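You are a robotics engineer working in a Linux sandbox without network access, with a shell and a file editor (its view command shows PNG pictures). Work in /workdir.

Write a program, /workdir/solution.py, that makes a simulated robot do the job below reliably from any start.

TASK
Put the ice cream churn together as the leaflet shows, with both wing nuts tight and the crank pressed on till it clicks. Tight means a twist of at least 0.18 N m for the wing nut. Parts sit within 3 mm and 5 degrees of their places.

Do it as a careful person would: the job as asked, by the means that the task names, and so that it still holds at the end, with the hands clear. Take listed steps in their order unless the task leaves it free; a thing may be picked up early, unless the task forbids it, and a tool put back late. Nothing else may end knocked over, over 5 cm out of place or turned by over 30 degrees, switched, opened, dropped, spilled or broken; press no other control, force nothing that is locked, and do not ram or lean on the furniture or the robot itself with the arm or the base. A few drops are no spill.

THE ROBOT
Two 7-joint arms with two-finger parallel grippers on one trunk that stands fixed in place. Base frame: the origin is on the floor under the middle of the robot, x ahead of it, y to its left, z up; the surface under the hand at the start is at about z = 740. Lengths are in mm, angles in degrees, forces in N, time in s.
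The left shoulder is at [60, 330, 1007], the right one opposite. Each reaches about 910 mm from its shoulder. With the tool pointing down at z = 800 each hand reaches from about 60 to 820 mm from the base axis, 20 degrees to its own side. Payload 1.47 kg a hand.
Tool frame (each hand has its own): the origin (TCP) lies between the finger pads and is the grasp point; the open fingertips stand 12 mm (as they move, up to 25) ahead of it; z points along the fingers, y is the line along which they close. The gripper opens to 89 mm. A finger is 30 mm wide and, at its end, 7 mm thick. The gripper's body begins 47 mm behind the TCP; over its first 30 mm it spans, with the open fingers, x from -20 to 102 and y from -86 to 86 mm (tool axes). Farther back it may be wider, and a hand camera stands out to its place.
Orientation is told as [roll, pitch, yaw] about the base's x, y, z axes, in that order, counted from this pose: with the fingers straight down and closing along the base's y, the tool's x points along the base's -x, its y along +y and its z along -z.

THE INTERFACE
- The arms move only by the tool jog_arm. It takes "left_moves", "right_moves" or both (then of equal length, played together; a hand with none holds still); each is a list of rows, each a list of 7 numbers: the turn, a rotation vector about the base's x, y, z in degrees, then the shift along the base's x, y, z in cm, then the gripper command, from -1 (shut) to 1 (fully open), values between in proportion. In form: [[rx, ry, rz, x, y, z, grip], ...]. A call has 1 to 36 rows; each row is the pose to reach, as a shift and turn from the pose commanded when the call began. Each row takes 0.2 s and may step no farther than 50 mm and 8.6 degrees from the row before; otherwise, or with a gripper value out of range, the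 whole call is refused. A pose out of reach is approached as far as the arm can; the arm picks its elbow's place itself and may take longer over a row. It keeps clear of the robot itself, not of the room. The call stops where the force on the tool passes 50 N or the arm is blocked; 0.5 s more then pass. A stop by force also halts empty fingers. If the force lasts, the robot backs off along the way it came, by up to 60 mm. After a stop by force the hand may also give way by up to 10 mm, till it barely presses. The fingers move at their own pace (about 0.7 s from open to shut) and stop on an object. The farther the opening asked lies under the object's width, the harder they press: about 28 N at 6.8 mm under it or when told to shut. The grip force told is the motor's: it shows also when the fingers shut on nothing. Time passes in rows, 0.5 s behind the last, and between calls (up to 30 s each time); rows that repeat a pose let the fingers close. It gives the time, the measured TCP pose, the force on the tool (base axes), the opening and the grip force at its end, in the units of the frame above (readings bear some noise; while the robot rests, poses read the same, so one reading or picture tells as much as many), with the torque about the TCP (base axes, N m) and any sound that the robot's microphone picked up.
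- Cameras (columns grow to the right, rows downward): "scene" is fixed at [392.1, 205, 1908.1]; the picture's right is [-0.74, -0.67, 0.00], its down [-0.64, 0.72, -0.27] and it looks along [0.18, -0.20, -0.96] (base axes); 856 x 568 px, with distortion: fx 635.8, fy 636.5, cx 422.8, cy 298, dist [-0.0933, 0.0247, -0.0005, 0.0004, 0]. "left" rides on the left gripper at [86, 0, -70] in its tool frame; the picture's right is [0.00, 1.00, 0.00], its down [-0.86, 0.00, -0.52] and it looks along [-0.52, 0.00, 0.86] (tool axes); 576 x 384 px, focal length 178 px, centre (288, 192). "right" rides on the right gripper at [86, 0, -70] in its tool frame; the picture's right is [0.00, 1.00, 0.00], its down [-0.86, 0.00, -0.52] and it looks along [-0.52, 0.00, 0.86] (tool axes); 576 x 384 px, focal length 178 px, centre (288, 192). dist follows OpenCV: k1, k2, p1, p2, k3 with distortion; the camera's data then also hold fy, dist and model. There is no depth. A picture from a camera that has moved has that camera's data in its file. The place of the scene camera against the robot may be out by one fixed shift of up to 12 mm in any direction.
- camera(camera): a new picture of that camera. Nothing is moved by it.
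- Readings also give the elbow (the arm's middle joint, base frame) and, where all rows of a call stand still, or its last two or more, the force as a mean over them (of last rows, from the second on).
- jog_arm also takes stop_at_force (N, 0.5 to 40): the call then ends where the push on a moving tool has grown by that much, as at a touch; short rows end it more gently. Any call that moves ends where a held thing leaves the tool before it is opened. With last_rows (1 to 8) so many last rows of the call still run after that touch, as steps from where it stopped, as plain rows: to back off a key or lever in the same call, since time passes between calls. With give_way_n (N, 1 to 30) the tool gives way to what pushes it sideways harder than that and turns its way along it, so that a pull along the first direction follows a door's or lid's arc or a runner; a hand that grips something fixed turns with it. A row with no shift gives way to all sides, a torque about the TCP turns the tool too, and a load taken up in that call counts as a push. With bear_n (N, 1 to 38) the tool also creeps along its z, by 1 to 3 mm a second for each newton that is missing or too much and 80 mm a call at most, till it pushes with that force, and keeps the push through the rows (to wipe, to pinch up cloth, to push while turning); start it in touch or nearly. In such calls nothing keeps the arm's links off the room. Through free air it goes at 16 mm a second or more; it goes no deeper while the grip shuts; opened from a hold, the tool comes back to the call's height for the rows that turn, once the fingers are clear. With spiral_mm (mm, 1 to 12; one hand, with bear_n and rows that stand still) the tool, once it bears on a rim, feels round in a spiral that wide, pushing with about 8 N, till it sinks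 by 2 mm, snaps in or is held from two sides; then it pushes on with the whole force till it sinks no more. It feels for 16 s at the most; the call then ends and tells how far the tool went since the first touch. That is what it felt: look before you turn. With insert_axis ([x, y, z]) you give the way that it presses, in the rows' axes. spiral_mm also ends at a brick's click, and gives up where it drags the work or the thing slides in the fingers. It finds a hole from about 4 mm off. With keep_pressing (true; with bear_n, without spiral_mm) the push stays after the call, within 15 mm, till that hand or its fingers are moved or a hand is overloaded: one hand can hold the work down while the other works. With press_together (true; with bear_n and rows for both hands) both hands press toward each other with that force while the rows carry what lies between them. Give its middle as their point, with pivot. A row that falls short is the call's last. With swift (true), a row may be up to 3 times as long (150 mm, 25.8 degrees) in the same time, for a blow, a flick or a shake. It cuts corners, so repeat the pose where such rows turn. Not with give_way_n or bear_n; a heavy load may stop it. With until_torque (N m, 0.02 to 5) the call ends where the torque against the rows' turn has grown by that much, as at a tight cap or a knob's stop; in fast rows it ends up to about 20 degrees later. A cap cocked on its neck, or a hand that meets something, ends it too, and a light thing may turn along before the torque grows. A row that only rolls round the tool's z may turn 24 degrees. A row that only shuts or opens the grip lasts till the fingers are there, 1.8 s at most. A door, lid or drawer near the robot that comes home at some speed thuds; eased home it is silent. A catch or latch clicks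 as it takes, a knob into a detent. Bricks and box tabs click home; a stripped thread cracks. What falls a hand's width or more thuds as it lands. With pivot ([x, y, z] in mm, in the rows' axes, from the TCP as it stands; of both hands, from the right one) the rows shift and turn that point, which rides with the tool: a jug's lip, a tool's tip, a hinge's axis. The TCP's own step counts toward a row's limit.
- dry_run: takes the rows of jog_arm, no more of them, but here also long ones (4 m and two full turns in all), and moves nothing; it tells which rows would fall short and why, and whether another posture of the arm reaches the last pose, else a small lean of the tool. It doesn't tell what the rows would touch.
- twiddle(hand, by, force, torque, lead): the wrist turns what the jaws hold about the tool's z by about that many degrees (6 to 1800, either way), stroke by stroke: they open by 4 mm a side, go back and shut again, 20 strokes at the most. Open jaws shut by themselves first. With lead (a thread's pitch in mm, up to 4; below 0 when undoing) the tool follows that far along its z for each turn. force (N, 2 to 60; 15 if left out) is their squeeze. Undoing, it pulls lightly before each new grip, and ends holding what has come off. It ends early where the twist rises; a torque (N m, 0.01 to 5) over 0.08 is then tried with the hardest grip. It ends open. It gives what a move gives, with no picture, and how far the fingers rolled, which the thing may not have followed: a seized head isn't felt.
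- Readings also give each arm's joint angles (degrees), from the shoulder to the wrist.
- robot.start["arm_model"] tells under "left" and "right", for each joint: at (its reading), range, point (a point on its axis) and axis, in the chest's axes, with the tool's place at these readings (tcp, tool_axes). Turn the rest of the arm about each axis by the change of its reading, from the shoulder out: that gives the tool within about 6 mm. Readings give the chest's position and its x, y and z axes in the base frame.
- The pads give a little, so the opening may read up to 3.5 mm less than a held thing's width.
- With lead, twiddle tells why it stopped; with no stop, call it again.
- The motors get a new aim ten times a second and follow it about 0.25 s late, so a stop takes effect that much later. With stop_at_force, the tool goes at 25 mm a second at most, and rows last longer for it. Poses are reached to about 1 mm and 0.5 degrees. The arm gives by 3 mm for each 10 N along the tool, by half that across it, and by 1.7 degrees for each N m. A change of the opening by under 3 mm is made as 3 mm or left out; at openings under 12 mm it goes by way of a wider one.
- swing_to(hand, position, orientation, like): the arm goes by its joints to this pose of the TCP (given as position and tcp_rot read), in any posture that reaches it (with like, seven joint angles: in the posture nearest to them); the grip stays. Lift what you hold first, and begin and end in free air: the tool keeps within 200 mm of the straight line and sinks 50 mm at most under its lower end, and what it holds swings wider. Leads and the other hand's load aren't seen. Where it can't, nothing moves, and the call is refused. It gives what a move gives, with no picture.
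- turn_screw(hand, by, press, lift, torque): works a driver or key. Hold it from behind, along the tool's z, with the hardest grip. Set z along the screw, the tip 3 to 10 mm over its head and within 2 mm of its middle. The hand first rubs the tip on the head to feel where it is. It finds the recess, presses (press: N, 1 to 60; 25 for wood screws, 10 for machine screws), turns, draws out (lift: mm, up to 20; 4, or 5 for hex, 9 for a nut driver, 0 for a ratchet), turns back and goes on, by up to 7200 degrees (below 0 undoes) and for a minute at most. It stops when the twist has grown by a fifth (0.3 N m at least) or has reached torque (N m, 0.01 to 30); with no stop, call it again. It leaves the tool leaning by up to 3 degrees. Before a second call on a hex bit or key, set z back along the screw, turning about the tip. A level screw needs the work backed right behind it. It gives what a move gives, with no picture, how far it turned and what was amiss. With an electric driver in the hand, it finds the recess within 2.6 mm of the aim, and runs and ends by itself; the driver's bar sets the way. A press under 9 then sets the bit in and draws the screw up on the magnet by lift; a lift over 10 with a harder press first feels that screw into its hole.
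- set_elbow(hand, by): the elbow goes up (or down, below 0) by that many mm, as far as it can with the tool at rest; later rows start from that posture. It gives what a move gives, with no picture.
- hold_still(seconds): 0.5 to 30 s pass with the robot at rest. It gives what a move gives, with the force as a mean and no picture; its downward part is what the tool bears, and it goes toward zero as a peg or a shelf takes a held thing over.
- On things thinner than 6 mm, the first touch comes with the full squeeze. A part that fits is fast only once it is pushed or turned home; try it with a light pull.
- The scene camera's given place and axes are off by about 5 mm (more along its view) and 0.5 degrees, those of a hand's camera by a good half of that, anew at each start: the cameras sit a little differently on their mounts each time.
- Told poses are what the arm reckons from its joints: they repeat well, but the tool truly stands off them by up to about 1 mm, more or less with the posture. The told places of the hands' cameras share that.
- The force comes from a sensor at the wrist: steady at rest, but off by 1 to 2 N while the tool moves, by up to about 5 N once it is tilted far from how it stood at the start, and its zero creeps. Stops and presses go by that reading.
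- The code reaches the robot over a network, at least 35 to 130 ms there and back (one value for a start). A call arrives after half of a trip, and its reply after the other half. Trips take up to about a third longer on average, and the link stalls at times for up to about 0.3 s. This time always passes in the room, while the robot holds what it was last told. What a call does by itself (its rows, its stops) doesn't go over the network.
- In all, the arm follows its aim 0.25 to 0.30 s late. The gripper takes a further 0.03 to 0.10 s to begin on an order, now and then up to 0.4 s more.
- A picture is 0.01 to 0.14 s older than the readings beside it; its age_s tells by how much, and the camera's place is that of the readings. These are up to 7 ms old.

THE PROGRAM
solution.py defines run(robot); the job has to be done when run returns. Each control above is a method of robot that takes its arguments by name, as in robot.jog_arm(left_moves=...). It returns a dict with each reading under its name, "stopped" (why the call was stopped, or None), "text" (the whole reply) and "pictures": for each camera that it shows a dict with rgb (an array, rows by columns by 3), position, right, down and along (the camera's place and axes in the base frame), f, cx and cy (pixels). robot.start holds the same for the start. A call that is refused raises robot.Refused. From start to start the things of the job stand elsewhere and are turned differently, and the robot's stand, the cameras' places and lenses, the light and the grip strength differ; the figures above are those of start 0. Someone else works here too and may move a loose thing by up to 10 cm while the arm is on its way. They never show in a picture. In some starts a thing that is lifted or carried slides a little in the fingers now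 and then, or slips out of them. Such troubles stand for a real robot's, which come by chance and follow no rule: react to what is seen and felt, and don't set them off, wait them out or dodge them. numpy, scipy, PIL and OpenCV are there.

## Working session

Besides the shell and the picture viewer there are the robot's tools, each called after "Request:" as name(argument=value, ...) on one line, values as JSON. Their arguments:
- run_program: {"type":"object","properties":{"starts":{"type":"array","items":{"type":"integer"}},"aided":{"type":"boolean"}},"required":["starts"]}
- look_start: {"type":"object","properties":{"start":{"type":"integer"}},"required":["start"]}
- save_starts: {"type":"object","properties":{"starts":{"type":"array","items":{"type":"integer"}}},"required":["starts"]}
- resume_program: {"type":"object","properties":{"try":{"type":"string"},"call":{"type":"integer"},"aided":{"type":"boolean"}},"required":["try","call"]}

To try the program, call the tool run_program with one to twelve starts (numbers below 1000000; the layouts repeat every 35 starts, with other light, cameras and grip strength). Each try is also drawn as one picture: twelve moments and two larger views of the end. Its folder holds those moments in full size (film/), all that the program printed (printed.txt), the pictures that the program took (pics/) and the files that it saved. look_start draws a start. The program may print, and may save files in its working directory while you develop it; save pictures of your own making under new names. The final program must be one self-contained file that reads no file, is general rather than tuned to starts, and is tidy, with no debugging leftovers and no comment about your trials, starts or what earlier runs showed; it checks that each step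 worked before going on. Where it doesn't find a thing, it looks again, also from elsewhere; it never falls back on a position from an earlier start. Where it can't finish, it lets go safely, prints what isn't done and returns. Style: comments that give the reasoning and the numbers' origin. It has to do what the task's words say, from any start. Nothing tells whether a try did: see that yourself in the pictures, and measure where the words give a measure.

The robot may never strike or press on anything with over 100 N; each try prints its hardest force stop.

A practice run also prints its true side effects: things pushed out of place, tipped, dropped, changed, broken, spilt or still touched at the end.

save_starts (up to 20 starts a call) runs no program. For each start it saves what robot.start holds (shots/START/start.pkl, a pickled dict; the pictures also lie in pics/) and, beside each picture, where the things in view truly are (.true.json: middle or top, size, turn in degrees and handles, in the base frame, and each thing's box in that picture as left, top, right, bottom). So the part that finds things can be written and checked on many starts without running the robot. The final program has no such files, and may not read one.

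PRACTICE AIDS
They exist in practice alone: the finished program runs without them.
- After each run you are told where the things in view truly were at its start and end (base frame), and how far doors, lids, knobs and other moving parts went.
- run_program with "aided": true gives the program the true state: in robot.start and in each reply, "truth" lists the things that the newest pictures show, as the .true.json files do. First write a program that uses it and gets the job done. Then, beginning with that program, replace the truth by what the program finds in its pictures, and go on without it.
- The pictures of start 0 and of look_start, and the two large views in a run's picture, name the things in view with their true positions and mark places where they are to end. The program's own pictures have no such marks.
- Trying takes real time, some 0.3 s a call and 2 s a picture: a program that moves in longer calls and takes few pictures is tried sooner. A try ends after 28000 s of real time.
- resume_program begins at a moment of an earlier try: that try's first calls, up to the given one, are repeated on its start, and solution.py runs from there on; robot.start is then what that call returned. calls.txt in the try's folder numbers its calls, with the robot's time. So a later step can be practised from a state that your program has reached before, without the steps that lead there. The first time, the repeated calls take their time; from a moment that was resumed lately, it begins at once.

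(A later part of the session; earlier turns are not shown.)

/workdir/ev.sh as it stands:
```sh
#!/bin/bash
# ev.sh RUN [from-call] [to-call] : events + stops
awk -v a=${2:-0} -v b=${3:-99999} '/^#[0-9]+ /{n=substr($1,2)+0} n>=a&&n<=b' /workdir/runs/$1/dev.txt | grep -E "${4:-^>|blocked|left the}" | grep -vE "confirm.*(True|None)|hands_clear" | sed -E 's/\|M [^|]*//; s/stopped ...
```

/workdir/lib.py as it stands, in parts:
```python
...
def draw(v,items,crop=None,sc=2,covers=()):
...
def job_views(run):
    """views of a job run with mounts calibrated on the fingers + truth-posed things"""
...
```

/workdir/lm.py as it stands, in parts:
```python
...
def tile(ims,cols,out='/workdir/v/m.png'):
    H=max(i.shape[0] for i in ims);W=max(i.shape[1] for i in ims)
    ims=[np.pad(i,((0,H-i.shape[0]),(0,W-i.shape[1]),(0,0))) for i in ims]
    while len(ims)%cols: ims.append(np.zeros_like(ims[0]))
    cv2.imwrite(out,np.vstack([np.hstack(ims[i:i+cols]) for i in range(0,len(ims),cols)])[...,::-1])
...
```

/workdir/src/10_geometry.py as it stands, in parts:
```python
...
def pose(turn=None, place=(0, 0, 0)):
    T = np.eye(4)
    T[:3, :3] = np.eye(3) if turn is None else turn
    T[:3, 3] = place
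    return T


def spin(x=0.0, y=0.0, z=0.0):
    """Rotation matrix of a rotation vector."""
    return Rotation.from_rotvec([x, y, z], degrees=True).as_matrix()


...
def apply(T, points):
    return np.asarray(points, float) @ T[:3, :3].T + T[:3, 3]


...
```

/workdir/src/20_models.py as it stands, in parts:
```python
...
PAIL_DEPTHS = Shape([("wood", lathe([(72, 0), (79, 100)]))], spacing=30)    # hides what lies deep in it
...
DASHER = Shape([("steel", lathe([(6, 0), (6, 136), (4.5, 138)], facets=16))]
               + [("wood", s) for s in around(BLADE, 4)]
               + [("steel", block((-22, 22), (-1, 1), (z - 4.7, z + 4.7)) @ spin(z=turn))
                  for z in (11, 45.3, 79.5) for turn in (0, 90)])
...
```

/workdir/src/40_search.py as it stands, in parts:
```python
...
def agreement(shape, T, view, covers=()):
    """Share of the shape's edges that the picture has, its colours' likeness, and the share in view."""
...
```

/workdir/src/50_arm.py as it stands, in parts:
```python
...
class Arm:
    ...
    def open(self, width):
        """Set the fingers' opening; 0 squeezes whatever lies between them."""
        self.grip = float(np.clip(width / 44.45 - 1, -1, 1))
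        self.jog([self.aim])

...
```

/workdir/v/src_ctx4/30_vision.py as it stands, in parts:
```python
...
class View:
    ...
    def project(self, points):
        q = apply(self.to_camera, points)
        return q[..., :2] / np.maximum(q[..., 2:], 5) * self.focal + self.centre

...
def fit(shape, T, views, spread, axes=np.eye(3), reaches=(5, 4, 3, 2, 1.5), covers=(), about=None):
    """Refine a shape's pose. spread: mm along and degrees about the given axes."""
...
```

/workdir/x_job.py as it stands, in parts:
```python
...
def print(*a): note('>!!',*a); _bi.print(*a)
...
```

```bash
cd /workdir; cat src/30_vision.py src/40_search.py; cat lib.py lm.py
```

```text
# ---------------------------------------------------------------- pictures

# The hand camera as the robot's description gives it, in the tool frame (columns: right, down, along).
CAMERA_MOUNT = pose(spin(y=-31.13) @ spin(z=90), (86.4, 0, -70))


def ramp(value, zero, one):
    return np.clip((value - zero) / (one - zero), 0, 1)


def sample(image, pixels, method=cv2.INTER_LINEAR):
    """Values of an image at fractional pixels (... x 2); zero outside of it."""
    flat = np.asarray(pixels, np.float32).reshape(-1, 2)
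    rows = -(-len(flat) // 1024)
    grid = np.resize(flat, (rows, 1024, 2))              # OpenCV limits a map's width and height
    values = cv2.remap(image, grid, None, method).reshape(rows * 1024, -1)[:len(flat)]
    return values.reshape(pixels.shape[:-1] + image.shape[2:])


class View:
    """A picture from a hand's camera, with what is needed to lay shapes over it."""

    def __init__(self, picture, tcp, opening):
        # The camera's told axes are finer than the tool's told angles, so they give the tool's turn.
        axes = np.array([picture["right"], picture["down"], picture["along"]]).T
        self.tool = pose(Rotation.from_matrix(axes @ CAMERA_MOUNT[:3, :3].T).as_matrix(), tcp)
        self.rgb = picture["rgb"].astype(np.float32)
        self.focal = picture["f"]
        self.centre = np.array([picture["cx"], picture["cy"]]) - 0.5
        self.size = np.array(self.rgb.shape[1::-1])
        self.opening = opening
        self.hand = hand_shape(round(opening))
        self.table_colour = None
        self.cache = {}
        self.set_mount(CAMERA_MOUNT)

    def set_mount(self, mount):
        self.mount, self.camera = mount, self.tool @ mount
        self.eye = self.camera[:3, 3]
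        self.to_camera = inverse(self.camera)
        self.clear = self.uncovered([])

    def uncovered(self, covers):
        """Pixels that show neither the hand nor one of the covers, given as (shape, pose)."""
        clear = np.ones(self.rgb.shape[:2], np.uint8)
        for shape, T in [(self.hand, self.tool), *covers]:
            for solid in shape.solids:
                outline = self.project(apply(T, solid)).round().astype(np.int32)
                cv2.fillConvexPoly(clear, cv2.convexHull(outline), 0)
        return cv2.erode(clear, np.ones((5, 5), np.uint8), borderValue=0).astype(np.float32)

    def project(self, points):
        q = apply(self.to_camera, points)
        return q[..., :2] / np.maximum(q[..., 2:], 5) * self.focal + self.centre

    def pixel_size(self, points):
        return np.maximum(apply(self.to_camera, points)[..., 2], 5) / self.focal

    def sees(self, points):
        return sample(self.clear, self.project(points)) > 0.99

    def on_table(self):
        """Where each pixel's ray meets the plane of the work top."""
        u, v = np.meshgrid(*(np.arange(n) for n in self.size))
        rays = np.dstack([(u - self.centre[0]), (v - self.centre[1]), np.full(u.shape, self.focal)])
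        rays = rays @ self.camera[:3, :3].T
        return self.eye + rays * (TABLE - self.eye[2]) / np.minimum(rays[..., 2:], -1e-3)

    def logs(self):
        """Logarithms of the colours: their differences do not depend on how bright the light is."""
        return np.log(cv2.GaussianBlur(self.rgb, (0, 0), 0.7) + 12)

    def colour(self):
        """Per pixel: brightness, red over green, and green over blue."""
        r, g, b = self.logs.transpose(2, 0, 1)
        return np.dstack([g, r - g, g - b])

    def tensor(self):
        """Per pixel: the gradient as a vector of twice its angle, and its square."""
        gx, gy = (cv2.Sobel(self.logs, -1, *d, scale=1 / 8) for d in ((1, 0), (0, 1)))
        return np.dstack([(gx * gx - gy * gy).mean(2), (2 * gx * gy).mean(2), (gx * gx + gy * gy).mean(2)])

    def edge_field(self, blur):
        """Direction of the edges within about blur pixels; weak in clutter and on plain ground."""
        if blur not in self.cache:
            t = self.tensor / (self.tensor[..., 2:] + 0.02 ** 2)       # 2 % a pixel is well over the grain
            t = cv2.GaussianBlur(t, (0, 0), blur)
            self.cache[blur] = t[..., :2] / (t[..., 2:] + 0.3 / blur)
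        return self.cache[blur]

    def likeness(self, material):
        """How well each pixel's colour, taken against the work top's, suits a material (0 to 1)."""
        if material not in self.cache:
            light, red, yellow = (self.colour - self.table_colour).transpose(2, 0, 1)
            value = {"blue": lambda: ramp(-red, 0.1, 0.25) * ramp(-yellow, 0.15, 0.3),
                     "red": lambda: ramp(red - yellow, 0.25, 0.5),
                     "brass": lambda: ramp(yellow, 0.12, 0.4) * ramp(red - yellow, 0.25, 0.0),
                     "wood": lambda: ramp(red, 0.08, 0.2) * ramp(yellow, -0.2, 0.0),
                     "hollow": lambda: ramp(light, -0.25, -0.7),
                     "steel": lambda: ramp(np.abs(red + 0.03), 0.3, 0.15) * ramp(yellow, 0.35, 0.2)}
            self.cache[material] = value[material]().astype(np.float32)
        return self.cache[material]

    def find_edges(self, pixels, normals, reach):
        """For each pixel: how far along its normal the likeliest edge lies, and its strength."""
        steps = np.arange(-reach - 1, reach + 1.01, 0.25)
        along = np.c_[-normals[:, 1], normals[:, 0]]
        line = pixels[:, None] + steps[:, None] * normals[:, None]
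        profile = sum(sample(self.rgb, line + side * along[:, None], cv2.INTER_CUBIC)
                      for side in (-0.7, 0, 0.7)) / 3
        slope = length(profile[:, 4:] - profile[:, :-4])
        before, here, after, steps = slope[:, :-2], slope[:, 1:-1], slope[:, 2:], steps[3:-3]
        field = sample(self.edge_field(0.6), line[:, 3:-3])
        agrees = (field[..., 0] * (normals[:, :1] ** 2 - normals[:, 1:] ** 2)
                  + field[..., 1] * 2 * normals[:, :1] * normals[:, 1:]) / (length(field) + 1e-3)
        peaks = here * (here > before) * (here >= after) * (agrees > 0.6)       # within 27 degrees
        # A faint edge near by is preferred to a strong one far off.
        k = (np.sqrt(peaks) * np.exp(-0.5 * (steps / (0.6 * reach)) ** 2)).argmax(1)
        a, b, c = (v[np.arange(len(k)), k] for v in (before, here, after))
        offset = steps[k] + 0.25 * np.clip(0.5 * (a - c) / np.minimum(a - 2 * b + c, -1e-6), -1, 1)
        return offset, peaks[np.arange(len(k)), k]


def outline_in(view, shape, T, covers=()):
    """Points and tangents of the edges of a shape that the view shows, in the shape's frame."""
    k = shape.visible_edges(apply(inverse(T), view.eye))
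    points = apply(T, shape.edge[k])
    pixels = view.project(points)
    shown = ((pixels > 4) & (pixels < view.size - 5)).all(1)
    for cover, place in [(view.hand, view.tool), *covers]:
        local = inverse(place)
        # Grown a little, so that the cover's own outline is not taken for the shape's.
        margin = 1.0 if cover is view.hand else 0.3
        shown[shown] = ~cover.hides(apply(local, points[shown]), apply(local, view.eye), margin)
    return shape.edge[k[shown]], shape.tangent[k[shown]]


def normals_in(view, points, tangents):
    pixels = view.project(points)
    along = unit(view.project(points + 0.1 * tangents) - pixels)
    return pixels, np.c_[-along[:, 1], along[:, 0]]


def adjust(sightings, spread, reaches):
    """The numbers that lay projected edges on the pictures' edges, by robust least squares.

    sightings(x) lists (view, carry, points, tangents), where carry(x) takes the points to the base
    frame. spread is what each number is expected to be off by; reaches are in pixels.
    """
    spread = np.array(spread, float)
    x = np.zeros(len(spread))
    for reach in reaches:
        matches = []
        for view, carry, points, tangents in sightings(x):
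            if len(points) > 3:
                T = carry(x)
                pixels, normals = normals_in(view, apply(T, points), tangents @ T[:3, :3].T)
                offset, strength = view.find_edges(pixels, normals, reach)
                matches.append((view, carry, points, normals, (pixels * normals).sum(1) + offset, strength))
        if not matches:
            break

        def misses(y):
            return np.concatenate([(view.project(apply(carry(y), points)) * normals).sum(1) - target
                                   for view, carry, points, normals, target, _ in matches])

        trust = ramp(np.concatenate([m[-1] for m in matches]), 3, 25)       # grey levels a pixel
        start, first = x, misses(x)
        slopes = np.array([(misses(x + 0.01 * d) - first) / 0.01 for d in np.eye(len(x))]).T
        for _ in range(4):
            miss = first + slopes @ (x - start)
            # Neighbouring samples share their errors, hence a whole pixel as each one's spread.
            weight = trust / (1 + (miss / (0.3 * reach)) ** 2) ** 2
            normal = (slopes.T * weight) @ slopes + np.diag(1 / spread ** 2)
            x = x - np.linalg.solve(normal, slopes.T @ (weight * miss) + x / spread ** 2)
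    return x


def nudge(shift, turn, pivot):
    """A small motion: a rotation vector about a pivot, then a shift."""
    R = spin(*turn)
    return pose(R, pivot - R @ pivot + shift)


def fit(shape, T, views, spread, axes=np.eye(3), reaches=(5, 4, 3, 2, 1.5), covers=(), about=None):
    """Refine a shape's pose. spread: mm along and degrees about the given axes."""
    pivot = apply(T, shape.middle) if about is None else about

    def moved(x):
        return nudge(axes @ x[:3], axes @ x[3:], pivot) @ T

    return moved(adjust(lambda x: [(v, moved, *outline_in(v, shape, moved(x), covers)) for v in views],
                        spread, reaches))


@functools.lru_cache(None)
def pad_outline(opening):
    """Points and tangents of the finger pads' outline; farther back the links join it."""
    pads = Shape([("hand", s) for s in finger_solids(opening)[::5]], spacing=0.7)
    eye = CAMERA_MOUNT[:3, 3]
    k = pads.visible_edges(eye)
    a, b = (((eye - pads.edge[k]) * n[k]).sum(1) > 0 for n in (pads.normal_a, pads.normal_b))
    k = k[(a != b) & (pads.edge[k, 2] > tip_ahead(opening) - 22)]
    return pads.edge[k], pads.tangent[k]


def calibrate(groups, things, reaches):
    """Correct the mounts of the cameras that took each group of views, and the things' poses.

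    A camera sits some mm and tenths of a degree off its told place. Its own fingers show the
    shift; things on the table, seen from several places, show the turn.
    """
    count = len(groups)

    def error(x, k):
        return nudge(x[6 * k:6 * k + 3], x[6 * k + 3:6 * k + 6], CAMERA_MOUNT[:3, 3])

    def place(x, j):
        dx, dy, turn = x[6 * count + 3 * j:][:3]
        return nudge((dx, dy, 0), (0, 0, turn), things[j].middle) @ things[j].pose

    def carry(view, k, j, x):
        return view.tool @ inverse(error(x, k)) @ (np.eye(4) if j is None else inverse(view.tool) @ place(x, j))

    sightings = []
    for k, views in enumerate(groups):
        for view in views:
            sightings.append((view, functools.partial(carry, view, k, None), *pad_outline(view.opening)))
            for j, thing in enumerate(things):
                covers = [(other.shape, other.pose) for other in things if other is not thing]
                points, tangents = outline_in(view, thing.shape, thing.pose, covers)
                sightings.append((view, functools.partial(carry, view, k, j), points[::2], tangents[::2]))
    turn = 0.5 if things else 0.25
    x = adjust(lambda x: sightings, [4, 4, 4, turn, turn, turn] * count + [5, 5, 5] * len(things), reaches)
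    for thing, T in [(thing, place(x, j)) for j, thing in enumerate(things)]:
        thing.pose = T
    for k, views in enumerate(groups):
        for view in views:
            view.set_mount(error(x, k) @ view.mount)


# ---------------------------------------------------------------- finding things

def near_work(view):
    """Pixels that look at the stretch of work top right in front of the robot."""
    x, y, _ = view.on_table().transpose(2, 0, 1)
    return (view.clear > 0) & (np.abs(x - 540) < 210) & (np.abs(y) < 450)


def table_colour(views):
    """The work top's colour in one camera: that of most plain pixels."""
    plain = [near_work(v) & (cv2.GaussianBlur(v.tensor[..., 2], (0, 0), 2) < 0.012 ** 2) for v in views]
    return np.median(np.vstack([v.colour[p] for v, p in zip(views, plain)]), axis=0).astype(np.float32)


def bare_table(view):
    """Pixels of bare work top: plain, of its hue, and broadly joined to the stretch near the robot."""
    if "bare" not in view.cache:
        light, red, yellow = (view.colour - view.table_colour).transpose(2, 0, 1)
        tint = cv2.GaussianBlur(view.colour[..., 1:], (0, 0), 1.2)
        tint_change = sum(cv2.Sobel(tint, -1, *d, scale=1 / 8) ** 2 for d in ((1, 0), (0, 1))).sum(2)
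        # Shadows are softer than any outline, and they hardly change the tint.
        plain = (view.tensor[..., 2] < 0.04 ** 2) & (tint_change < 0.016 ** 2) & (view.clear > 0)
        plain &= (np.abs(red) < 0.19) & (np.abs(yellow) < 0.25) & (light > -1.4)
        patches, _ = ndimage.label(ndimage.binary_erosion(plain, iterations=5, border_value=1))
        sizes = np.bincount(patches[near_work(view)], minlength=1)
        broad = np.isin(patches, np.nonzero(sizes[1:] > 500)[0] + 1)
        view.cache["bare"] = ndimage.binary_dilation(broad, iterations=9, mask=plain)
    return view.cache["bare"]


def rough_scores(shape, turn, places, view, clear, step):
    """How well the shape, so turned, suits the view with its origin at each place; NaN if unseen."""
    ways, edges, faces = shape.aspects
    middles = places + turn @ shape.middle
    aspect = (((view.eye - middles) @ turn) @ ways.T).argmax(1)
    R = (view.to_camera[:3, :3] @ turn).astype(np.float32)
    origins = apply(view.to_camera, places).astype(np.float32)[:, None]

    def rays(points):
        q = (points.astype(np.float32) @ R.T)[aspect] + origins
        return q[..., :2] / np.maximum(q[..., 2:], 5)

    ray = rays(shape.edge[edges])
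    tangent = (shape.tangent[edges].astype(np.float32) @ R.T)[aspect]
    tx, ty = (tangent[..., i] - ray[..., i] * tangent[..., 2] for i in (0, 1))
    blur = np.clip(round(0.3 * step / np.median(view.pixel_size(middles)), 0), 1, 4)
    pixels = ray * view.focal + view.centre
    field, seen = sample(view.edge_field(blur), pixels), sample(clear, pixels)
    agrees = (field[..., 0] * (ty * ty - tx * tx) - field[..., 1] * 2 * tx * ty) / (tx * tx + ty * ty + 1e-9)
    outline = (agrees * seen).sum(1) / np.maximum(seen.sum(1), 1)

    pixels = rays(shape.face[faces]) * view.focal + view.centre
    shown = sample(clear, pixels)
    colour = sum((sample(view.likeness(m), pixels) * (shape.material[faces] == m)[aspect] * shown).sum(1)
                 for m in set(shape.material)) / np.maximum(shown.sum(1), 1)
    return np.where(seen.mean(1) > 0.6, outline + 0.6 * colour, np.nan)


def agreement(shape, T, view, covers=()):
    """Share of the shape's edges that the picture has, its colours' likeness, and the share in view."""
    points, tangents = outline_in(view, shape, T, covers)
    if len(points) < 10:
        return 0.0, 0.0, 0.0
    eye = apply(inverse(T), view.eye)
    shown = len(points) / len(shape.visible_edges(eye))
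    tangents = tangents @ T[:3, :3].T
    points = apply(T, points)
    offset, strength = view.find_edges(*normals_in(view, points, tangents), 1.5)
    weight = length(np.cross(tangents, unit(points - view.eye)))
    edges = np.average(ramp(strength, 1.5, 6) * ramp(np.abs(offset), 1.4, 0.5), weights=weight)
    k = shape.visible_faces(eye)
    k = k[view.sees(apply(T, shape.face[k]))]
    for cover, place in covers:
        k = k[~cover.hides(apply(inverse(place) @ T, shape.face[k]), apply(inverse(place), view.eye))]
    pixels, materials = view.project(apply(T, shape.face[k])), shape.material[k]
    colours = [sample(view.likeness(m), pixels[materials == m]).mean()
               for m in set(materials) if (materials == m).mean() > 0.03]
    return edges, min(colours, default=0.0), shown


def support(shape, T, views, covers=(), whole=0.8):
    """How well the pictures bear out a pose (0 to 1), from the best two that show it; None if none does.

    A picture counts in full if it shows the share `whole` of the outline.
    """
    marks = [edges * ramp(colour, 0.05, 0.4) * ramp(shown, 0.2, whole) for edges, colour, shown
             in (agreement(shape, T, view, covers) for view in views) if shown > 0.5]
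    return np.mean(sorted(marks)[-2:]) if marks else None


def fit_on_table(part, T, views, covers=()):
    """Refine place and heading. The height gives a little, as the arm's own reckoning may be off."""
    T = part.resting(T[:3, :3], apply(T, part.shape.middle))
    return fit(part.shape, T, views, [30, 30, 0.3, 0.01, 0.01, 20], covers=covers)


def guesses_at(shape, turn, middles, views, masks, step, count):
    """The best few of the poses with that turn and with the middle at those places: (score, pose)."""
    origins = middles - turn @ shape.middle
    scores = np.array([rough_scores(shape, turn, origins, view, clear, step) for view, clear in zip(views, masks)])
    # A likeness in several views counts for more than one in a single view.
    scores = np.nansum(scores, axis=0) / (np.isfinite(scores).sum(0) + 0.3)
    return [(scores[k], pose(turn, origins[k])) for k in np.argsort(-scores)[:count] if scores[k] > 0]


def distinct(part, guesses, count, apart):
    """The best poses that lie well apart."""
    points = part.shape.corners[::7] if part.period else np.array([(0, 0, 0), 2 * part.shape.middle])
    kept = []
    for _, T in sorted(guesses, key=lambda guess: -guess[0]):
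        if all(length(apply(T, points) - apply(other, points)).max() > apart for other in kept):
            kept.append(T)
            if len(kept) == count:
                break
    return kept


def search(part, views, places, rests, step, covers):
    """The best poses of a part resting with its middle near one of the places: (support, pose)."""
    shape, found = part.shape, []
    masks = [view.uncovered(covers) for view in views]
    for rest in rests:
        period = part.period if abs(rest[2, 2]) > 0.999 else 360
        count = max(1, round(period / min(20, 75 * step / shape.radius)))
        height = apply(part.resting(rest, np.zeros(2)), shape.middle)[2]
        middles = np.c_[places, np.full(len(places), height)]
        guesses = [guess for k in range(count)
                   for guess in guesses_at(shape, spin(z=k * period / count) @ rest, middles, views, masks, step, 12)]
        for T in distinct(part, guesses, 5, min(0.7 * shape.radius, 25)):
            T = fit_on_table(part, T, views, covers)
            found.append((support(shape, T, views, covers) or 0.0, T))
    return sorted(found, key=lambda f: -f[0])


def search_askew(part, views, places, ground):
    """Likely poses of a part in any attitude, let down onto a height map with its middle over the places."""
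    shape, random = part.shape, np.random.default_rng(0)
    masks, guesses = [view.clear for view in views], []
    points = shape.skin[::len(shape.skin) // 100] - shape.middle
    for way, yaw in itertools.product(shape.aspects[0], range(0, part.period or 1, 30)):
        turn = spin(z=azimuth(way)) @ spin(y=np.degrees(np.arccos(way[2]))) @ spin(z=yaw)
        turned = points @ turn.T
        heights = (ground[cell_of(places[:, None] + turned[:, :2])] - turned[:, 2]).max(1)
        guesses += guesses_at(shape, turn, np.c_[places, heights], views, masks, 14, 3)
    # The best are shaken by less and less, and the best of those kept.
    for count, step in ((60, 11), (30, 8), (20, 5), (12, 3)):
        guesses = [guess for T in distinct(part, guesses, count, 12) for shake in range(10)
                   for guess in guesses_at(shape, spin(*random.normal(0, 0.7 * step * (shake > 0), 3)) @ T[:3, :3],
                                           apply(T, shape.middle) + random.normal(0, 0.6 * step, (80, 3)),
                                           views, masks, step, 1)]
    return distinct(part, guesses, 10, 8)
# dev: load the source pieces into one namespace
import glob,warnings; warnings.simplefilter('ignore')
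for f in sorted(glob.glob('/workdir/src/[0-9]*.py')): exec(compile(open(f).read(),f,'exec'))
np.set_printoptions(precision=2,suppress=True,linewidth=200)
from lm import load,tile
def views_of(L):
    V=[View(P,np.array(P['read'][P['cam']+'_position']),P['read'][P['cam']+'_opening']) if P['cam']!='scene' else None for P in L]
    return V
def draw(v,items,crop=None,sc=2,covers=()):
    im=cv2.resize((255*(v.rgb/255.)**.7).astype('u1'),None,fx=sc,fy=sc,interpolation=cv2.INTER_CUBIC)
    for S,T in items:
        X,_=outline_in(v,S,T,covers)
        if len(X):
            for u in (v.project(apply(T,X))+.5)*sc-.5: cv2.circle(im,tuple(int(round(a)) for a in u),0 if sc<3 else 1,(0,255,0),-1)
    if isinstance(crop,int):
        c=np.clip(v.project(apply(items[0][1],items[0][0].middle)),crop,v.size-crop); crop=(*(c-crop),*(c+crop))
    return im if crop is None else im[int(crop[1]*sc):int(crop[3]*sc),int(crop[0]*sc):int(crop[2]*sc)]
SHAPES={'cream can':CAN,'dasher':DASHER,'can lid':LID,'gear bridge':BRIDGE,'wing nut':NUT,'crank':CRANK,'ice cream pail':PAIL}
def true_pose(t):
    S=SHAPES[t['name']]; R=spin(z=t['yaw'])@spin(x=90 if t['tilt']>80 else 0)
    return pose(R,np.array(t['centre'])-R@S.middle)
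def survey_of(run,n=3):
    L=load(run); V=views_of(L)
    for h in ('left','right'):
        ix=[i for i,P in enumerate(L) if P['cam']==h][:n]
        calibrate([[V[i] for i in ix]],[],(14,10,6,4,2,1.5)); M=V[ix[0]].mount
        for v,P in zip(V,L):
            if P['cam']==h: v.set_mount(M)
        c=table_colour([V[i] for i in ix])
        for v,P in zip(V,L):
            if P['cam']==h: v.table_colour=c; v.side=h
    T=[]
    for P in L:
        for t in P['truth'] or []:
            if not any(t['name']==u['name'] and length(np.subtract(t['centre'],u['centre']))<10 for u in T): T.append(t)
    return L,V,T
S020=(41,43,45,46,47,48,49,50,51,52,53,54)
def job_views(run):
    """views of a job run with mounts calibrated on the fingers + truth-posed things"""
    L,V,T=survey_of(run); things=[]
    for t in T[:]:
        pass
    T0=[]
    for P in L[:6]:
        for t in P['truth'] or []:
            if t['name'] in SHAPES and not any(t['name']==u['name'] and length(np.subtract(t['centre'],u['centre']))<10 for u in T0): T0.append(t)
    for t in T0:
        p=Part(t['name'],SHAPES[t['name']],0,[],[]); p.pose=true_pose(t); things.append(p)
    calibrate([V[:3],V[3:6]],things,(4,3,2,1.5))
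    for v in V[6:]: v.set_mount(V[0 if v.side=='left' else 3].mount)
    return L,V,things
import pickle,sys,glob,cv2,numpy as np
def load(run):
    L=pickle.load(open(sorted(glob.glob(f'/workdir/runs/{run}*'))[0]+'/log.pkl','rb'))
    for P in L:
        if isinstance(P['rgb'],bytes): P['rgb']=cv2.imdecode(np.frombuffer(P['rgb'],'u1'),1)
    return L
def tile(ims,cols,out='/workdir/v/m.png'):
    H=max(i.shape[0] for i in ims);W=max(i.shape[1] for i in ims)
    ims=[np.pad(i,((0,H-i.shape[0]),(0,W-i.shape[1]),(0,0))) for i in ims]
    while len(ims)%cols: ims.append(np.zeros_like(ims[0]))
    cv2.imwrite(out,np.vstack([np.hstack(ims[i:i+cols]) for i in range(0,len(ims),cols)])[...,::-1])
if __name__=='__main__':
    L=load(sys.argv[1]); cols=int(sys.argv[2]); sc=float(sys.argv[3]); c=None if sys.argv[4]=='-' else list(map(int,sys.argv[4].split(',')))
    ims=[]
    for n in sys.argv[5:]:
        im=L[int(n)]['rgb']
        if c: im=im[c[1]:c[3],c[0]:c[2]]
        im=cv2.resize(np.ascontiguousarray(im),None,fx=sc,fy=sc,interpolation=cv2.INTER_CUBIC if sc>1 else cv2.INTER_AREA)
        cv2.putText(im,n,(3,14),0,0.5,(255,255,0),1); ims.append(im)
    tile(ims,cols)
```

```bash
cd /workdir; sed -n 100,160p runs/024_start9/dev.txt | grep pic; grep -h "dasher" runs/024_start*/dev.txt | grep -E "find_off|misfit" | grep -v False | cut -c1-200
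```

```text
#96 pic 24 right 
#99 pic 25 right 
#104 pic 26 left 
#107 pic 27 left 
#113 pic 28 left 
#120 pic 29 left 
#123 pic 30 left 
#130 pic 31 left 
#136 pic 32 right 
#139 pic 33 right 
#142 pic 34 right 
#145 pic 35 right 
> find_off_table dasher True n3 (654.6 -100.5 755.9) yaw-89 lean0.1 0.77 err -0.3 -0.4 -0.1 t0 y1 
> misfit dasher 0.19 local (0.3 -0.1 0.5) yaw1 lean0.1 err -0.3 -0.4 -0.1 t0 y1 
> find_off_table dasher True n3 (655.9 50.2 755.1) yaw-89 lean0.9 0.68 err -0.5 0.2 -0.9 t0 y0 
> misfit dasher 0.57 local (0.2 0.6 -0.1) yaw1 lean0.9 err -0.5 0.2 -0.9 t0 y0 
> find_off_table dasher True n3 (655.6 49.4 756.1) yaw-90 lean0.7 0.68 err -0.1 0.7 0.1 t0 y0 
> misfit dasher 0.37 local (0.6 0.8 0.9) yaw-0 lean0.7 err -0.1 0.7 0.1 t0 y0 
> find_off_table dasher True n3 (603.4 48.6 755.6) yaw-90 lean0.3 0.74 err -1.7 -0.1 -0.4 t0 y-90 
> misfit dasher 0.35 local (0.6 -0.7 0.3) yaw0 lean0.3 err -1.7 -0.1 -0.4 t0 y-90 
> find_off_table dasher True n3 (603.8 98.1 754.9) yaw-90 lean1.3 0.63 err -1.2 -0.4 -1.2 t0 y0 
> misfit dasher 0.79 local (1.2 -1.4 -0.2) yaw0 lean1.3 err -1.2 -0.4 -1.2 t0 y0 
> find_off_table dasher True n3 (603.9 -0.4 755.9) yaw-90 lean0.1 0.73 err -0.2 0.7 -0.1 t0 y0 
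> misfit dasher 0.47 local (0.3 -1.1 0.6) yaw0 lean0.1 err -0.2 0.7 -0.1 t0 y0 
> find_off_table dasher True n3 (654.7 -98.1 755.6) yaw-90 lean1.1 0.59 err 0.0 1.8 -0.4 t0 y90 
> misfit dasher 0.57 local (-1.4 -0.0 0.5) yaw-0 lean1.1 err 0.0 1.8 -0.4 t0 y90 
```

```bash
cd /workdir; cat > t14.py <<'E'
from lib import *
import sys
L,V,th=job_views('024_start9')
pail=pose(spin(z=-90),(705,-49.5,740))
T=pose(spin(z=0),(704.5,-48.7,755))
cov=[(PAIL_DEPTHS,pail)]
ims=[]
for i in (31,32,33,34):
    v=V[i]; T2=fit(DASHER,T,[v],[3,3,3,3,3,10],covers=cov,about=apply(T,DASHER.middle))
    print(i,agreement(DASHER,T2,v,cov),T2[:3,3])
    c=v.project(apply(T,(0,0,100))); c=np.clip(c,60,v.size-60); crop=(*(c-60),*(c+60))
    ims+= [draw(v,[],crop,3),draw(v,[(DASHER,T2)],crop,3,cov)]
tile(ims,4)
E
OMP_NUM_THREADS=1 timeout 600 python3 t14.py
```

```text
31 (np.float64(0.6221525873149591), np.float32(0.8251322), 0.16608187134502925) [704.93 -49.71 755.68]
32 (np.float64(0.49149825363799365), np.float32(0.7144863), 0.2219482120838471) [705.46 -48.86 756.19]
33 (np.float64(0.5059088096017342), np.float32(0.7690859), 0.15834218916046758) [702.88 -49.63 755.14]
34 (np.float64(0.5212306018716801), np.float32(0.6981735), 0.1565600882028666) [703.97 -48.23 754.97]
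```

View /workdir/v/m.png

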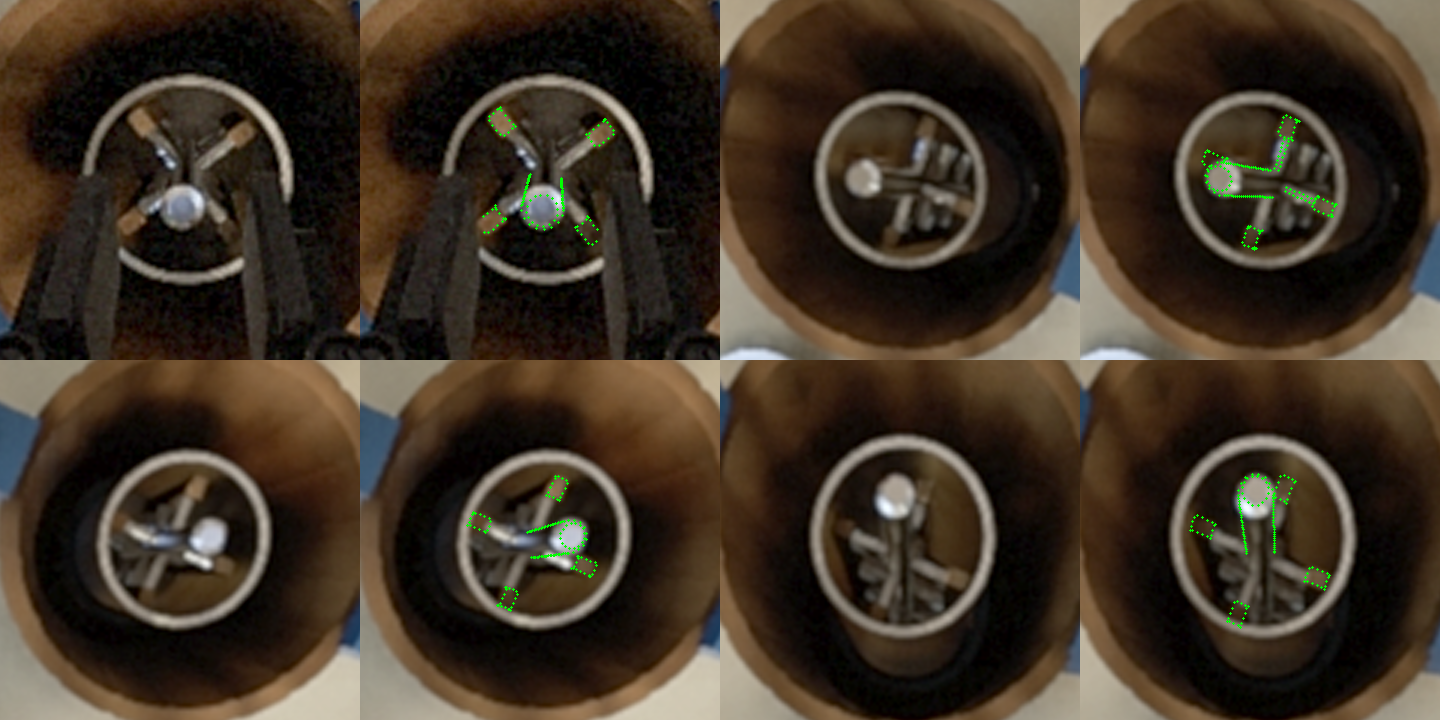

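```bash
cd /workdir; python3 - <<'E'
import re,glob,collections
S=collections.defaultdict(list)
for f in sorted(glob.glob('runs/024_*/dev.txt')):
    for l in open(f):
        m=re.match(r'> find (.*?) (True|False) max(\S+) last\S+ w\((.*?)\)',l)
        if m and m[4]!='12,': S[(m[1].split()[-1],m[2],m[4][:3])].append(float(m[3]))
        m=re.match(r'> find_off_table (.*?) True n\d+ .*?lean\S+ ([\d. ]+?)( err|$| \[)',l)
        if m: S[(m[1].split()[-1],'off','')].append(max(map(float,m[2].split())))
        m=re.match(r'> confirm (.*?) (True|False) max(\S+) last(\S+)',l)
        if m: S[(m[1].split()[-1],'conf'+m[2],'')].append(float(m[4]))
for k in sorted(S):
    v=sorted(S[k]); print(k,len(v),v if len(v)<14 else str(v[:8])+'..'+str(v[len(v)//2])+'..'+str(v[-5:]))
E
```

```text
('bridge', 'True', '') 8 [0.76, 0.77, 0.8, 0.81, 0.84, 0.85, 0.88, 0.9]
('bridge', 'True', '250') 1 [0.9]
('bridge', 'confTrue', '') 47 [0.68, 0.69, 0.73, 0.76, 0.77, 0.77, 0.77, 0.77]..0.8..[0.92, 0.92, 0.92, 0.92, 0.95]
('bridge', 'off', '') 7 [0.75, 0.75, 0.79, 0.8, 0.81, 0.87, 0.91]
('can', 'True', '') 8 [0.79, 0.8, 0.82, 0.84, 0.87, 0.88, 0.93, 0.93]
('can', 'True', '250') 2 [0.85, 0.92]
('can', 'confTrue', '') 22 [0.72, 0.8, 0.81, 0.85, 0.86, 0.89, 0.89, 0.89]..0.91..[0.93, 0.94, 0.94, 0.94, 0.94]
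('can', 'off', '') 8 [0.65, 0.72, 0.82, 0.97, 0.99, 1.0, 1.0, 1.0]
('crank', 'False', '250') 2 [0.46, 0.48]
('crank', 'True', '') 8 [0.55, 0.61, 0.66, 0.67, 0.68, 0.68, 0.72, 0.75]
('crank', 'True', '250') 6 [0.58, 0.62, 0.62, 0.62, 0.8, 0.84]
('crank', 'confFalse', '') 2 [0.0, 0.28]
('crank', 'confTrue', '') 149 [0.52, 0.55, 0.55, 0.56, 0.56, 0.56, 0.57, 0.57]..0.69..[0.8, 0.8, 0.81, 0.82, 0.85]
('crank', 'off', '') 6 [0.7, 0.71, 0.74, 0.75, 0.77, 0.86]
('dasher', 'False', '') 71 [0.18, 0.19, 0.19, 0.21, 0.21, 0.21, 0.21, 0.21]..0.27..[0.39, 0.4, 0.53, 0.54, 0.54]
('dasher', 'False', '250') 34 [0.0, 0.01, 0.01, 0.01, 0.01, 0.01, 0.01, 0.01]..0.04..[0.05, 0.06, 0.06, 0.06, 0.06]
('dasher', 'True', '') 8 [0.57, 0.6, 0.62, 0.7, 0.71, 0.71, 0.71, 0.71]
('dasher', 'confTrue', '') 28 [0.37, 0.56, 0.58, 0.59, 0.59, 0.61, 0.61, 0.64]..0.67..[0.73, 0.75, 0.75, 0.77, 0.81]
('dasher', 'off', '') 7 [0.59, 0.63, 0.68, 0.68, 0.73, 0.74, 0.77]
('lid', 'True', '') 8 [0.78, 0.82, 0.85, 0.85, 0.87, 0.87, 0.9, 0.92]
('lid', 'confTrue', '') 31 [0.78, 0.79, 0.79, 0.8, 0.8, 0.81, 0.81, 0.81]..0.85..[0.9, 0.92, 0.92, 0.93, 0.93]
('lid', 'off', '') 7 [0.82, 0.83, 0.85, 0.85, 0.86, 0.87, 0.89]
('nut', 'False', '') 1 [0.54]
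('nut', 'False', '250') 1 [0.51]
('nut', 'True', '') 15 [0.55, 0.58, 0.59, 0.6, 0.61, 0.62, 0.62, 0.64]..0.64..[0.66, 0.66, 0.67, 0.7, 0.73]
('nut', 'True', '250') 7 [0.57, 0.59, 0.61, 0.62, 0.62, 0.67, 0.7]
('nut', 'confFalse', '') 6 [0.21, 0.21, 0.27, 0.32, 0.35, 0.35]
('nut', 'confTrue', '') 138 [0.39, 0.41, 0.42, 0.42, 0.45, 0.45, 0.46, 0.46]..0.67..[0.8, 0.8, 0.8, 0.83, 0.88]
('nut', 'off', '') 12 [0.59, 0.61, 0.63, 0.64, 0.64, 0.65, 0.69, 0.7, 0.72, 0.72, 0.74, 0.76]
('pail', 'True', '') 8 [0.69, 0.72, 0.75, 0.75, 0.77, 0.77, 0.77, 0.78]
('pail', 'confTrue', '') 247 [0.54, 0.56, 0.57, 0.57, 0.58, 0.59, 0.59, 0.6]..0.77..[0.86, 0.87, 0.87, 0.87, 0.87]
```

```bash
cd /workdir; grep -n "advance\|!!" runs/024_start41/dev.txt | sed -n 5,9p; W=190 ./ev.sh 024_start41 130 330 | head -60
```

```text
181:> advance ===== right wing nut #137
200:>!! right wing nut: the fingers did not close on it
205:> advance ===== right wing nut #159
223:>!! right wing nut: the fingers did not close on it
228:> advance ===== right wing nut #179
> check_hold bridge pinch moved 0.0 0.0 -0.0 turn -0.0 0.1 -0.0 agree 0.82 err -0.9 -0.2 -1.2 t1 y90 
> find_off_table bridge True n6 (605.5 99.7 875.8) yaw-90 lean0.2 0.81 err -0.5 -0.2 -1.2 t0 y90 
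> misfit bridge 0.52 local (-0.4 0.3 -1.4) yaw-0 lean0.2 err -0.5 -0.2 -1.2 t0 y90 
> advance ===== Rnut #137
> find Rnut False max0.72 last0.35 w(12,)  [2s]
> next_move Rnut r lean90@499,-42 c6.9 az11 t35 r0>az90 t35 px-10 d4.4 w22 
>!! Rnut: the fingers did not close on it
> advance ===== Rnut #159
> find Rnut False max0.67 last0.27 w(12,)  [2s]
> next_move Rnut r lean90@511,-69 c9.3 az13 t30 r0>az90 t30 px-10 d4.7 w22 
>!! Rnut: the fingers did not close on it
> advance ===== Rnut #179
> find Rnut False max0.67 last0.25 w(12,)  [2s]
> next_move Rnut r lean90@499,-42 c10.7 az12 t30 r0>az90 t30 px-10 d4.6 w22 
>!! Rnut: the fingers did not close on it
> advance ===== Rnut #199
> find Rnut False max0.76 last0.23 w(12,)  [2s]
> next_move Rnut NONE 
> slide_pail -40.0 0.0 0.0
> advance ===== Rnut #227
> find Rnut True max0.72 last0.28 w(12,) (750.5 -112.2 747.0) yaw11 lean90.0 err 0.6 -0.1 -0.0 t90 y11 [3s]
> next_move Rnut NONE 
> slide_pail -40.0 0.0 0.0
> advance ===== Rnut #257
> find Rnut False max0.71 last0.30 w(12,)  [2s]
> next_move Rnut NONE 
> slide_pail -40.0 0.0 0.0
> advance ===== Rnut #289
> find Rnut False max0.76 last0.33 w(12,)  [2s]
> next_move Rnut l lean90@547,-95 c20.1 az-80 t60 r0>az45 t60 px-10 d4.5 w34 
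#308 449 l 18 {'stop_at_force': 4}|p 765.4 -112.8 796.4|a -78.3 61.6 2.2|F -0.4 0.3 -0.3|o 50.4|J 14 81 30 40 43 38 -98|  17 (left hand): the arm was blocked (forearm on something outside); 
>!! Rnut: the fingers came down on something
> advance ===== Rnut #314
> find Rnut False max0.73 last0.35 w(12,)  [2s]
> next_move Rnut r lean90@544,-87 c33.3 az99 t15 r0>az-180 t15 px-3 d3.4 w34 
>!! Rnut: the fingers did not close on it
```

```bash
cd /workdir; sed -n 181,228p runs/024_start41/dev.txt | cut -c1-200; grep -n "next_move.*nut" runs/024_start*/dev.txt | cut -c10-140 | awk '!s[$0]++' | grep -v start41
```

```text
> advance ===== right wing nut #137
#139 209 l 16 |p 299.1 480.3 1050.0|a 0.2 -0.1 -0.3|F -0.5 0.3 0.0|M -0.04 -0.07 0.00|o 71.6|J -64 -43 22 136 15 85 -49|  
#141 212 r 16 |p 706.0 -207.7 939.3|a 17.6 19.8 0.4|F -0.1 -0.1 -0.2|M 0.01 -0.02 0.00|o 88.8|J 12 24 -2 96 6 40 -11|  
#142 pic 30 right 
#144 214 r 6 |p 657.7 -55.2 940.1|a 17.6 19.9 0.4|F 0.2 -0.5 -0.2|M 0.07 0.01 0.03|o 88.8|J 26 24 -1 96 -3 40 9|  
#145 pic 31 right 
> confirm pail True max0.74 last0.74 d 0.5 0.3 -0.5 err 0.7 -0.3 -0.2 t0 y-90 
> confirm right wing nut True max0.72 last0.72 d 0.1 0.3 -0.2 err 0.5 0.0 -0.1 t90 y10 
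> confirm crank True max0.73 last0.73 d 0.7 0.0 -0.4 err -0.4 0.6 -0.1 t88 y128 
> find right wing nut False max0.72 last0.35 w(12,)  [2s]
> next_move right wing nut r lean90@499,-42 c6.9 az11 t35 r0>az90 t35 px-10 d4.4 w22 
#148 219 r 1 |p 657.8 -55.8 940.1|a 17.6 19.9 0.4|F 0.1 -0.5 0.1|M 0.07 0.00 0.03|o 38.4|J 26 24 -1 96 -2 40 9|  
#150 221 r 7 |p 745.1 -111.0 798.7|a 11.0 34.9 0.0|F -0.1 -0.3 0.3|M 0.03 0.00 0.04|o 38.4|J 24 45 -7 97 -4 4 14|  
#151 pic 32 right 
> confirm right wing nut True max0.75 last0.75 d -0.4 0.6 0.1 err 0.2 0.7 -0.0 t90 y10 
#152 222 r 2 |p 746.0 -109.9 798.6|a 11.0 34.9 0.0|F -0.2 -0.4 0.1|M 0.05 -0.02 0.04|o 38.4|J 24 45 -7 97 -4 4 14|  
#153 227 r 17 {'stop_at_force': 4}|p 745.9 -110.0 768.7|a 11.0 34.8 0.0|F 0.3 -0.3 0.6|M 0.04 0.05 0.04|o 38.4|J 24 49 -7 96 -4 1 14| stopped in row 17 (right hand): FORCE;  
#154 228 r 2 |p 746.0 -109.8 769.5|a 11.0 34.9 0.0|F 0.3 -0.3 -0.1|M 0.05 0.02 0.04|o 38.4|J 24 49 -7 96 -4 2 14|  
#155 229 r 1 |p 746.6 -109.4 773.0|a 11.0 35.0 0.0|F -1.2 -0.6 4.1|M 0.02 0.00 0.04|o 10.4|J 24 48 -7 96 -4 2 14|  
>!! right wing nut: the fingers did not close on it
> hands_clear 
#156 230 r 1 |p 746.4 -109.4 772.8|a 11.0 34.8 0.0|F 0.0 -0.3 0.0|M 0.04 0.00 0.04|o 28.4|J 24 48 -7 96 -4 2 14|  
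#157 232 r 3 |p 732.1 -113.0 813.1|a 11.0 34.8 0.0|F 0.2 -0.2 0.3|M 0.02 0.03 0.03|o 28.4|J 25 41 -8 101 -4 4 14|  
#159 236 r 19 |p 299.0 -480.1 1049.4|a 0.1 0.3 0.5|F 0.2 -0.3 0.2|M 0.04 0.02 0.00|o 28.4|J -3 -42 -21 137 -13 84 -17|  
> advance ===== right wing nut #159
#161 240 r 16 |p 706.9 -207.8 939.6|a 17.6 20.4 0.2|F 0.0 -0.3 0.0|M 0.04 0.00 0.02|o 28.4|J 15 24 -5 96 8 39 -12|  
#162 pic 33 right 
#164 242 r 6 |p 657.7 -55.4 939.7|a 17.6 20.4 0.2|F 0.2 -0.4 0.2|M 0.05 0.03 0.04|o 28.4|J 30 24 -5 97 -1 39 8|  
#165 pic 34 right 
> confirm pail True max0.71 last0.71 d -0.2 -0.3 0.1 err 0.5 -0.6 -0.1 t0 y-90 
> confirm right wing nut True max0.64 last0.64 d 1.4 -4.3 0.0 err -0.0 -0.6 0.0 t90 y11 
> confirm crank True max0.71 last0.71 d -0.1 -0.0 0.1 err -0.4 0.6 0.0 t88 y128 
> find right wing nut False max0.67 last0.27 w(12,)  [2s]
> next_move right wing nut r lean90@511,-69 c9.3 az13 t30 r0>az90 t30 px-10 d4.7 w22 
#168 246 r 1 |p 657.7 -55.4 939.7|a 17.6 20.4 0.2|F 0.0 -0.4 0.0|M 0.06 -0.01 0.03|o 37.6|J 30 24 -5 97 -1 39 8|  
#170 249 r 8 |p 749.7 -115.2 798.7|a 12.7 30.1 0.3|F -0.1 -0.3 0.1|M 0.03 -0.02 0.02|o 37.6|J 21 45 -4 92 0 12 6|  
#171 pic 35 right 
> confirm right wing nut True max0.77 last0.77 d 0.4 0.8 -0.0 err 0.1 0.1 0.0 t90 y11 
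#172 250 r 2 |p 750.1 -113.9 798.7|a 11.7 30.1 0.3|F 0.1 -0.3 0.2|M 0.03 0.02 0.03|o 37.6|J 22 46 -5 92 0 12 8|  
#173 254 r 17 {'stop_at_force': 4}|p 749.8 -113.8 769.0|a 11.8 30.0 0.3|F 0.2 -0.6 0.6|M 0.06 0.03 0.05|o 37.6|J 22 49 -5 91 0 10 8| stopped in row 17 (right hand): FORCE;  
#174 255 r 2 |p 749.6 -114.0 770.0|a 11.7 30.1 0.3|F 0.4 -0.5 -0.2|M 0.07 0.03 0.05|o 37.6|J 22 49 -5 91 0 10 8|  
#175 256 r 1 |p 750.2 -113.8 772.8|a 11.7 30.2 0.3|F -0.4 -0.6 3.8|M 0.05 0.05 0.05|o 10.4|J 22 49 -5 91 0 10 8|  
>!! right wing nut: the fingers did not close on it
> hands_clear 
#176 257 r 1 |p 749.6 -113.8 770.3|a 11.8 30.2 0.3|F 0.2 -0.3 0.3|M 0.03 0.04 0.03|o 28.4|J 22 49 -5 92 0 10 8|  
#177 258 r 3 |p 737.9 -117.2 813.5|a 11.7 30.2 0.3|F 0.0 -0.1 0.0|M 0.01 0.00 0.02|o 28.4|J 22 42 -5 96 -0 12 8|  
#179 263 r 21 |p 299.1 -480.0 1049.5|a -0.3 0.4 0.1|F 0.0 -0.2 0.0|M 0.03 -0.01 -0.01|o 28.4|J 3 -44 -24 137 -16 85 -13|  
> advance ===== right wing nut #179
start1/dev.txt:317:> next_move right wing nut r M c3.2 az-113 t-0 r0>az15 t90 px-0 d6.4 w34 
start1/dev.txt:356:> next_move right wing nut r lean90@455,97 c4.9 az66 t5 r0>az6 t-18 px3 d2.5 w34 
start1/dev.txt:384:> next_move right wing nut r M c4.1 az-176 t-0 r0>az45 t90 px0 d6.3 w34 
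start1/dev.txt:390:> next_move right wing nut l M c5.1 az-176 t-0 r0>az15 t90 px0 d6.3 w34 
start1/dev.txt:395:> next_move right wing nut l M c5.1 az-176 t-0 r0>az-15 t90 px-3 d6.3 w34 
start1/dev.txt:529:> next_move left wing nut l M c2.5 az-97 t-0 r0>az-29 t90 px-0 d6.4 w34 
start15/dev.txt:215:> next_move right wing nut r M c7.2 az-144 t-0 r0>az28 t90 px-0 d6.4 w34 
start15/dev.txt:333:> next_move left wing nut r lean90@511,-54 c4.0 az10 t45 r0>az-0 t45 px-10 d4.2 w34 
start15/dev.txt:360:> next_move left wing nut l M c4.3 az1 t-0 r0>az-16 t90 px0 d6.3 w34 
start15/dev.txt:396:> next_move left wing nut NONE 
start15/dev.txt:427:> next_move left wing nut NONE 
start15/dev.txt:458:> next_move left wing nut l lean90@478,-96 c6.4 az-79 t25 r0>az1 t48 px-10 d2.3 w34 
start15/dev.txt:487:> next_move left wing nut r lean90@478,-96 c5.0 az-1 t15 r-0>az-1 t38 px-7 d2.0 w34 
start15/dev.txt:513:> next_move left wing nut r lean90@478,-96 c3.8 az5 t35 r0>az-0 t35 px-10 d4.3 w34 
start15/dev.txt:539:> next_move left wing nut l M c4.5 az4 t-0 r0>az-43 t90 px0 d6.3 w34 
start15/dev.txt:581:> next_move left wing nut r lean90@475,-96 c3.8 az33 t40 r0>az-0 t40 px-10 d4.3 w34 
start15/dev.txt:607:> next_move left wing nut r lean90@544,-157 c6.0 az3 t-5 r0>az3 t18 px-3 d2.5 w34 
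start15/dev.txt:633:> next_move left wing nut r M c3.4 az-0 t-0 r0>az2 t90 px0 d6.4 w34 
start20/dev.txt:226:> next_move right wing nut r M c3.1 az-77 t-0 r0>az15 t90 px0 d6.3 w34 
start20/dev.txt:345:> next_move left wing nut r M c3.7 az150 t-0 r0>az0 t90 px0 d6.3 w34 
start24/dev.txt:193:> next_move right wing nut NONE 
start24/dev.txt:228:> next_move right wing nut l M c6.9 az116 t-10 r0>az-14 t80 px-3 d3.3 w34 
start24/dev.txt:347:> next_move left wing nut l M c5.1 az-124 t-15 r0>az-15 t75 px0 d2.5 w34 
start5/dev.txt:278:> next_move right wing nut r M c2.3 az-41 t-0 r0>az30 t90 px0 d6.3 w34 
start5/dev.txt:396:> next_move left wing nut r lean90@493,-138 c5.7 az-79 t5 r0>az90 t5 px3 d4.8 w22 
start5/dev.txt:423:> next_move left wing nut r M c3.4 az-1 t-0 r0>az15 t90 px-3 d6.3 w34 
start5/dev.txt:468:> next_move left wing nut l lean90@562,195 c5.3 az1 t-5 r0>az1 t18 px-3 d2.5 w34 
start5/dev.txt:496:> next_move left wing nut l M c7.4 az2 t-0 r0>az-32 t90 px-0 d6.3 w34 
start7/dev.txt:243:> next_move right wing nut r M c3.5 az-125 t-0 r0>az15 t90 px-0 d6.3 w34 
start7/dev.txt:282:> next_move right wing nut r lean90@476,-30 c4.5 az55 t5 r0>az15 t-18 px3 d2.5 w34 
start7/dev.txt:309:> next_move right wing nut l M c4.4 az-163 t-0 r0>az-15 t90 px-0 d6.3 w34 
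start7/dev.txt:437:> next_move left wing nut r lean90@526,13 c5.6 az-31 t40 r0>az45 t40 px-10 d4.2 w34 
start7/dev.txt:465:> next_move left wing nut r M c3.3 az43 t-0 r0>az0 t90 px0 d6.3 w34 
```

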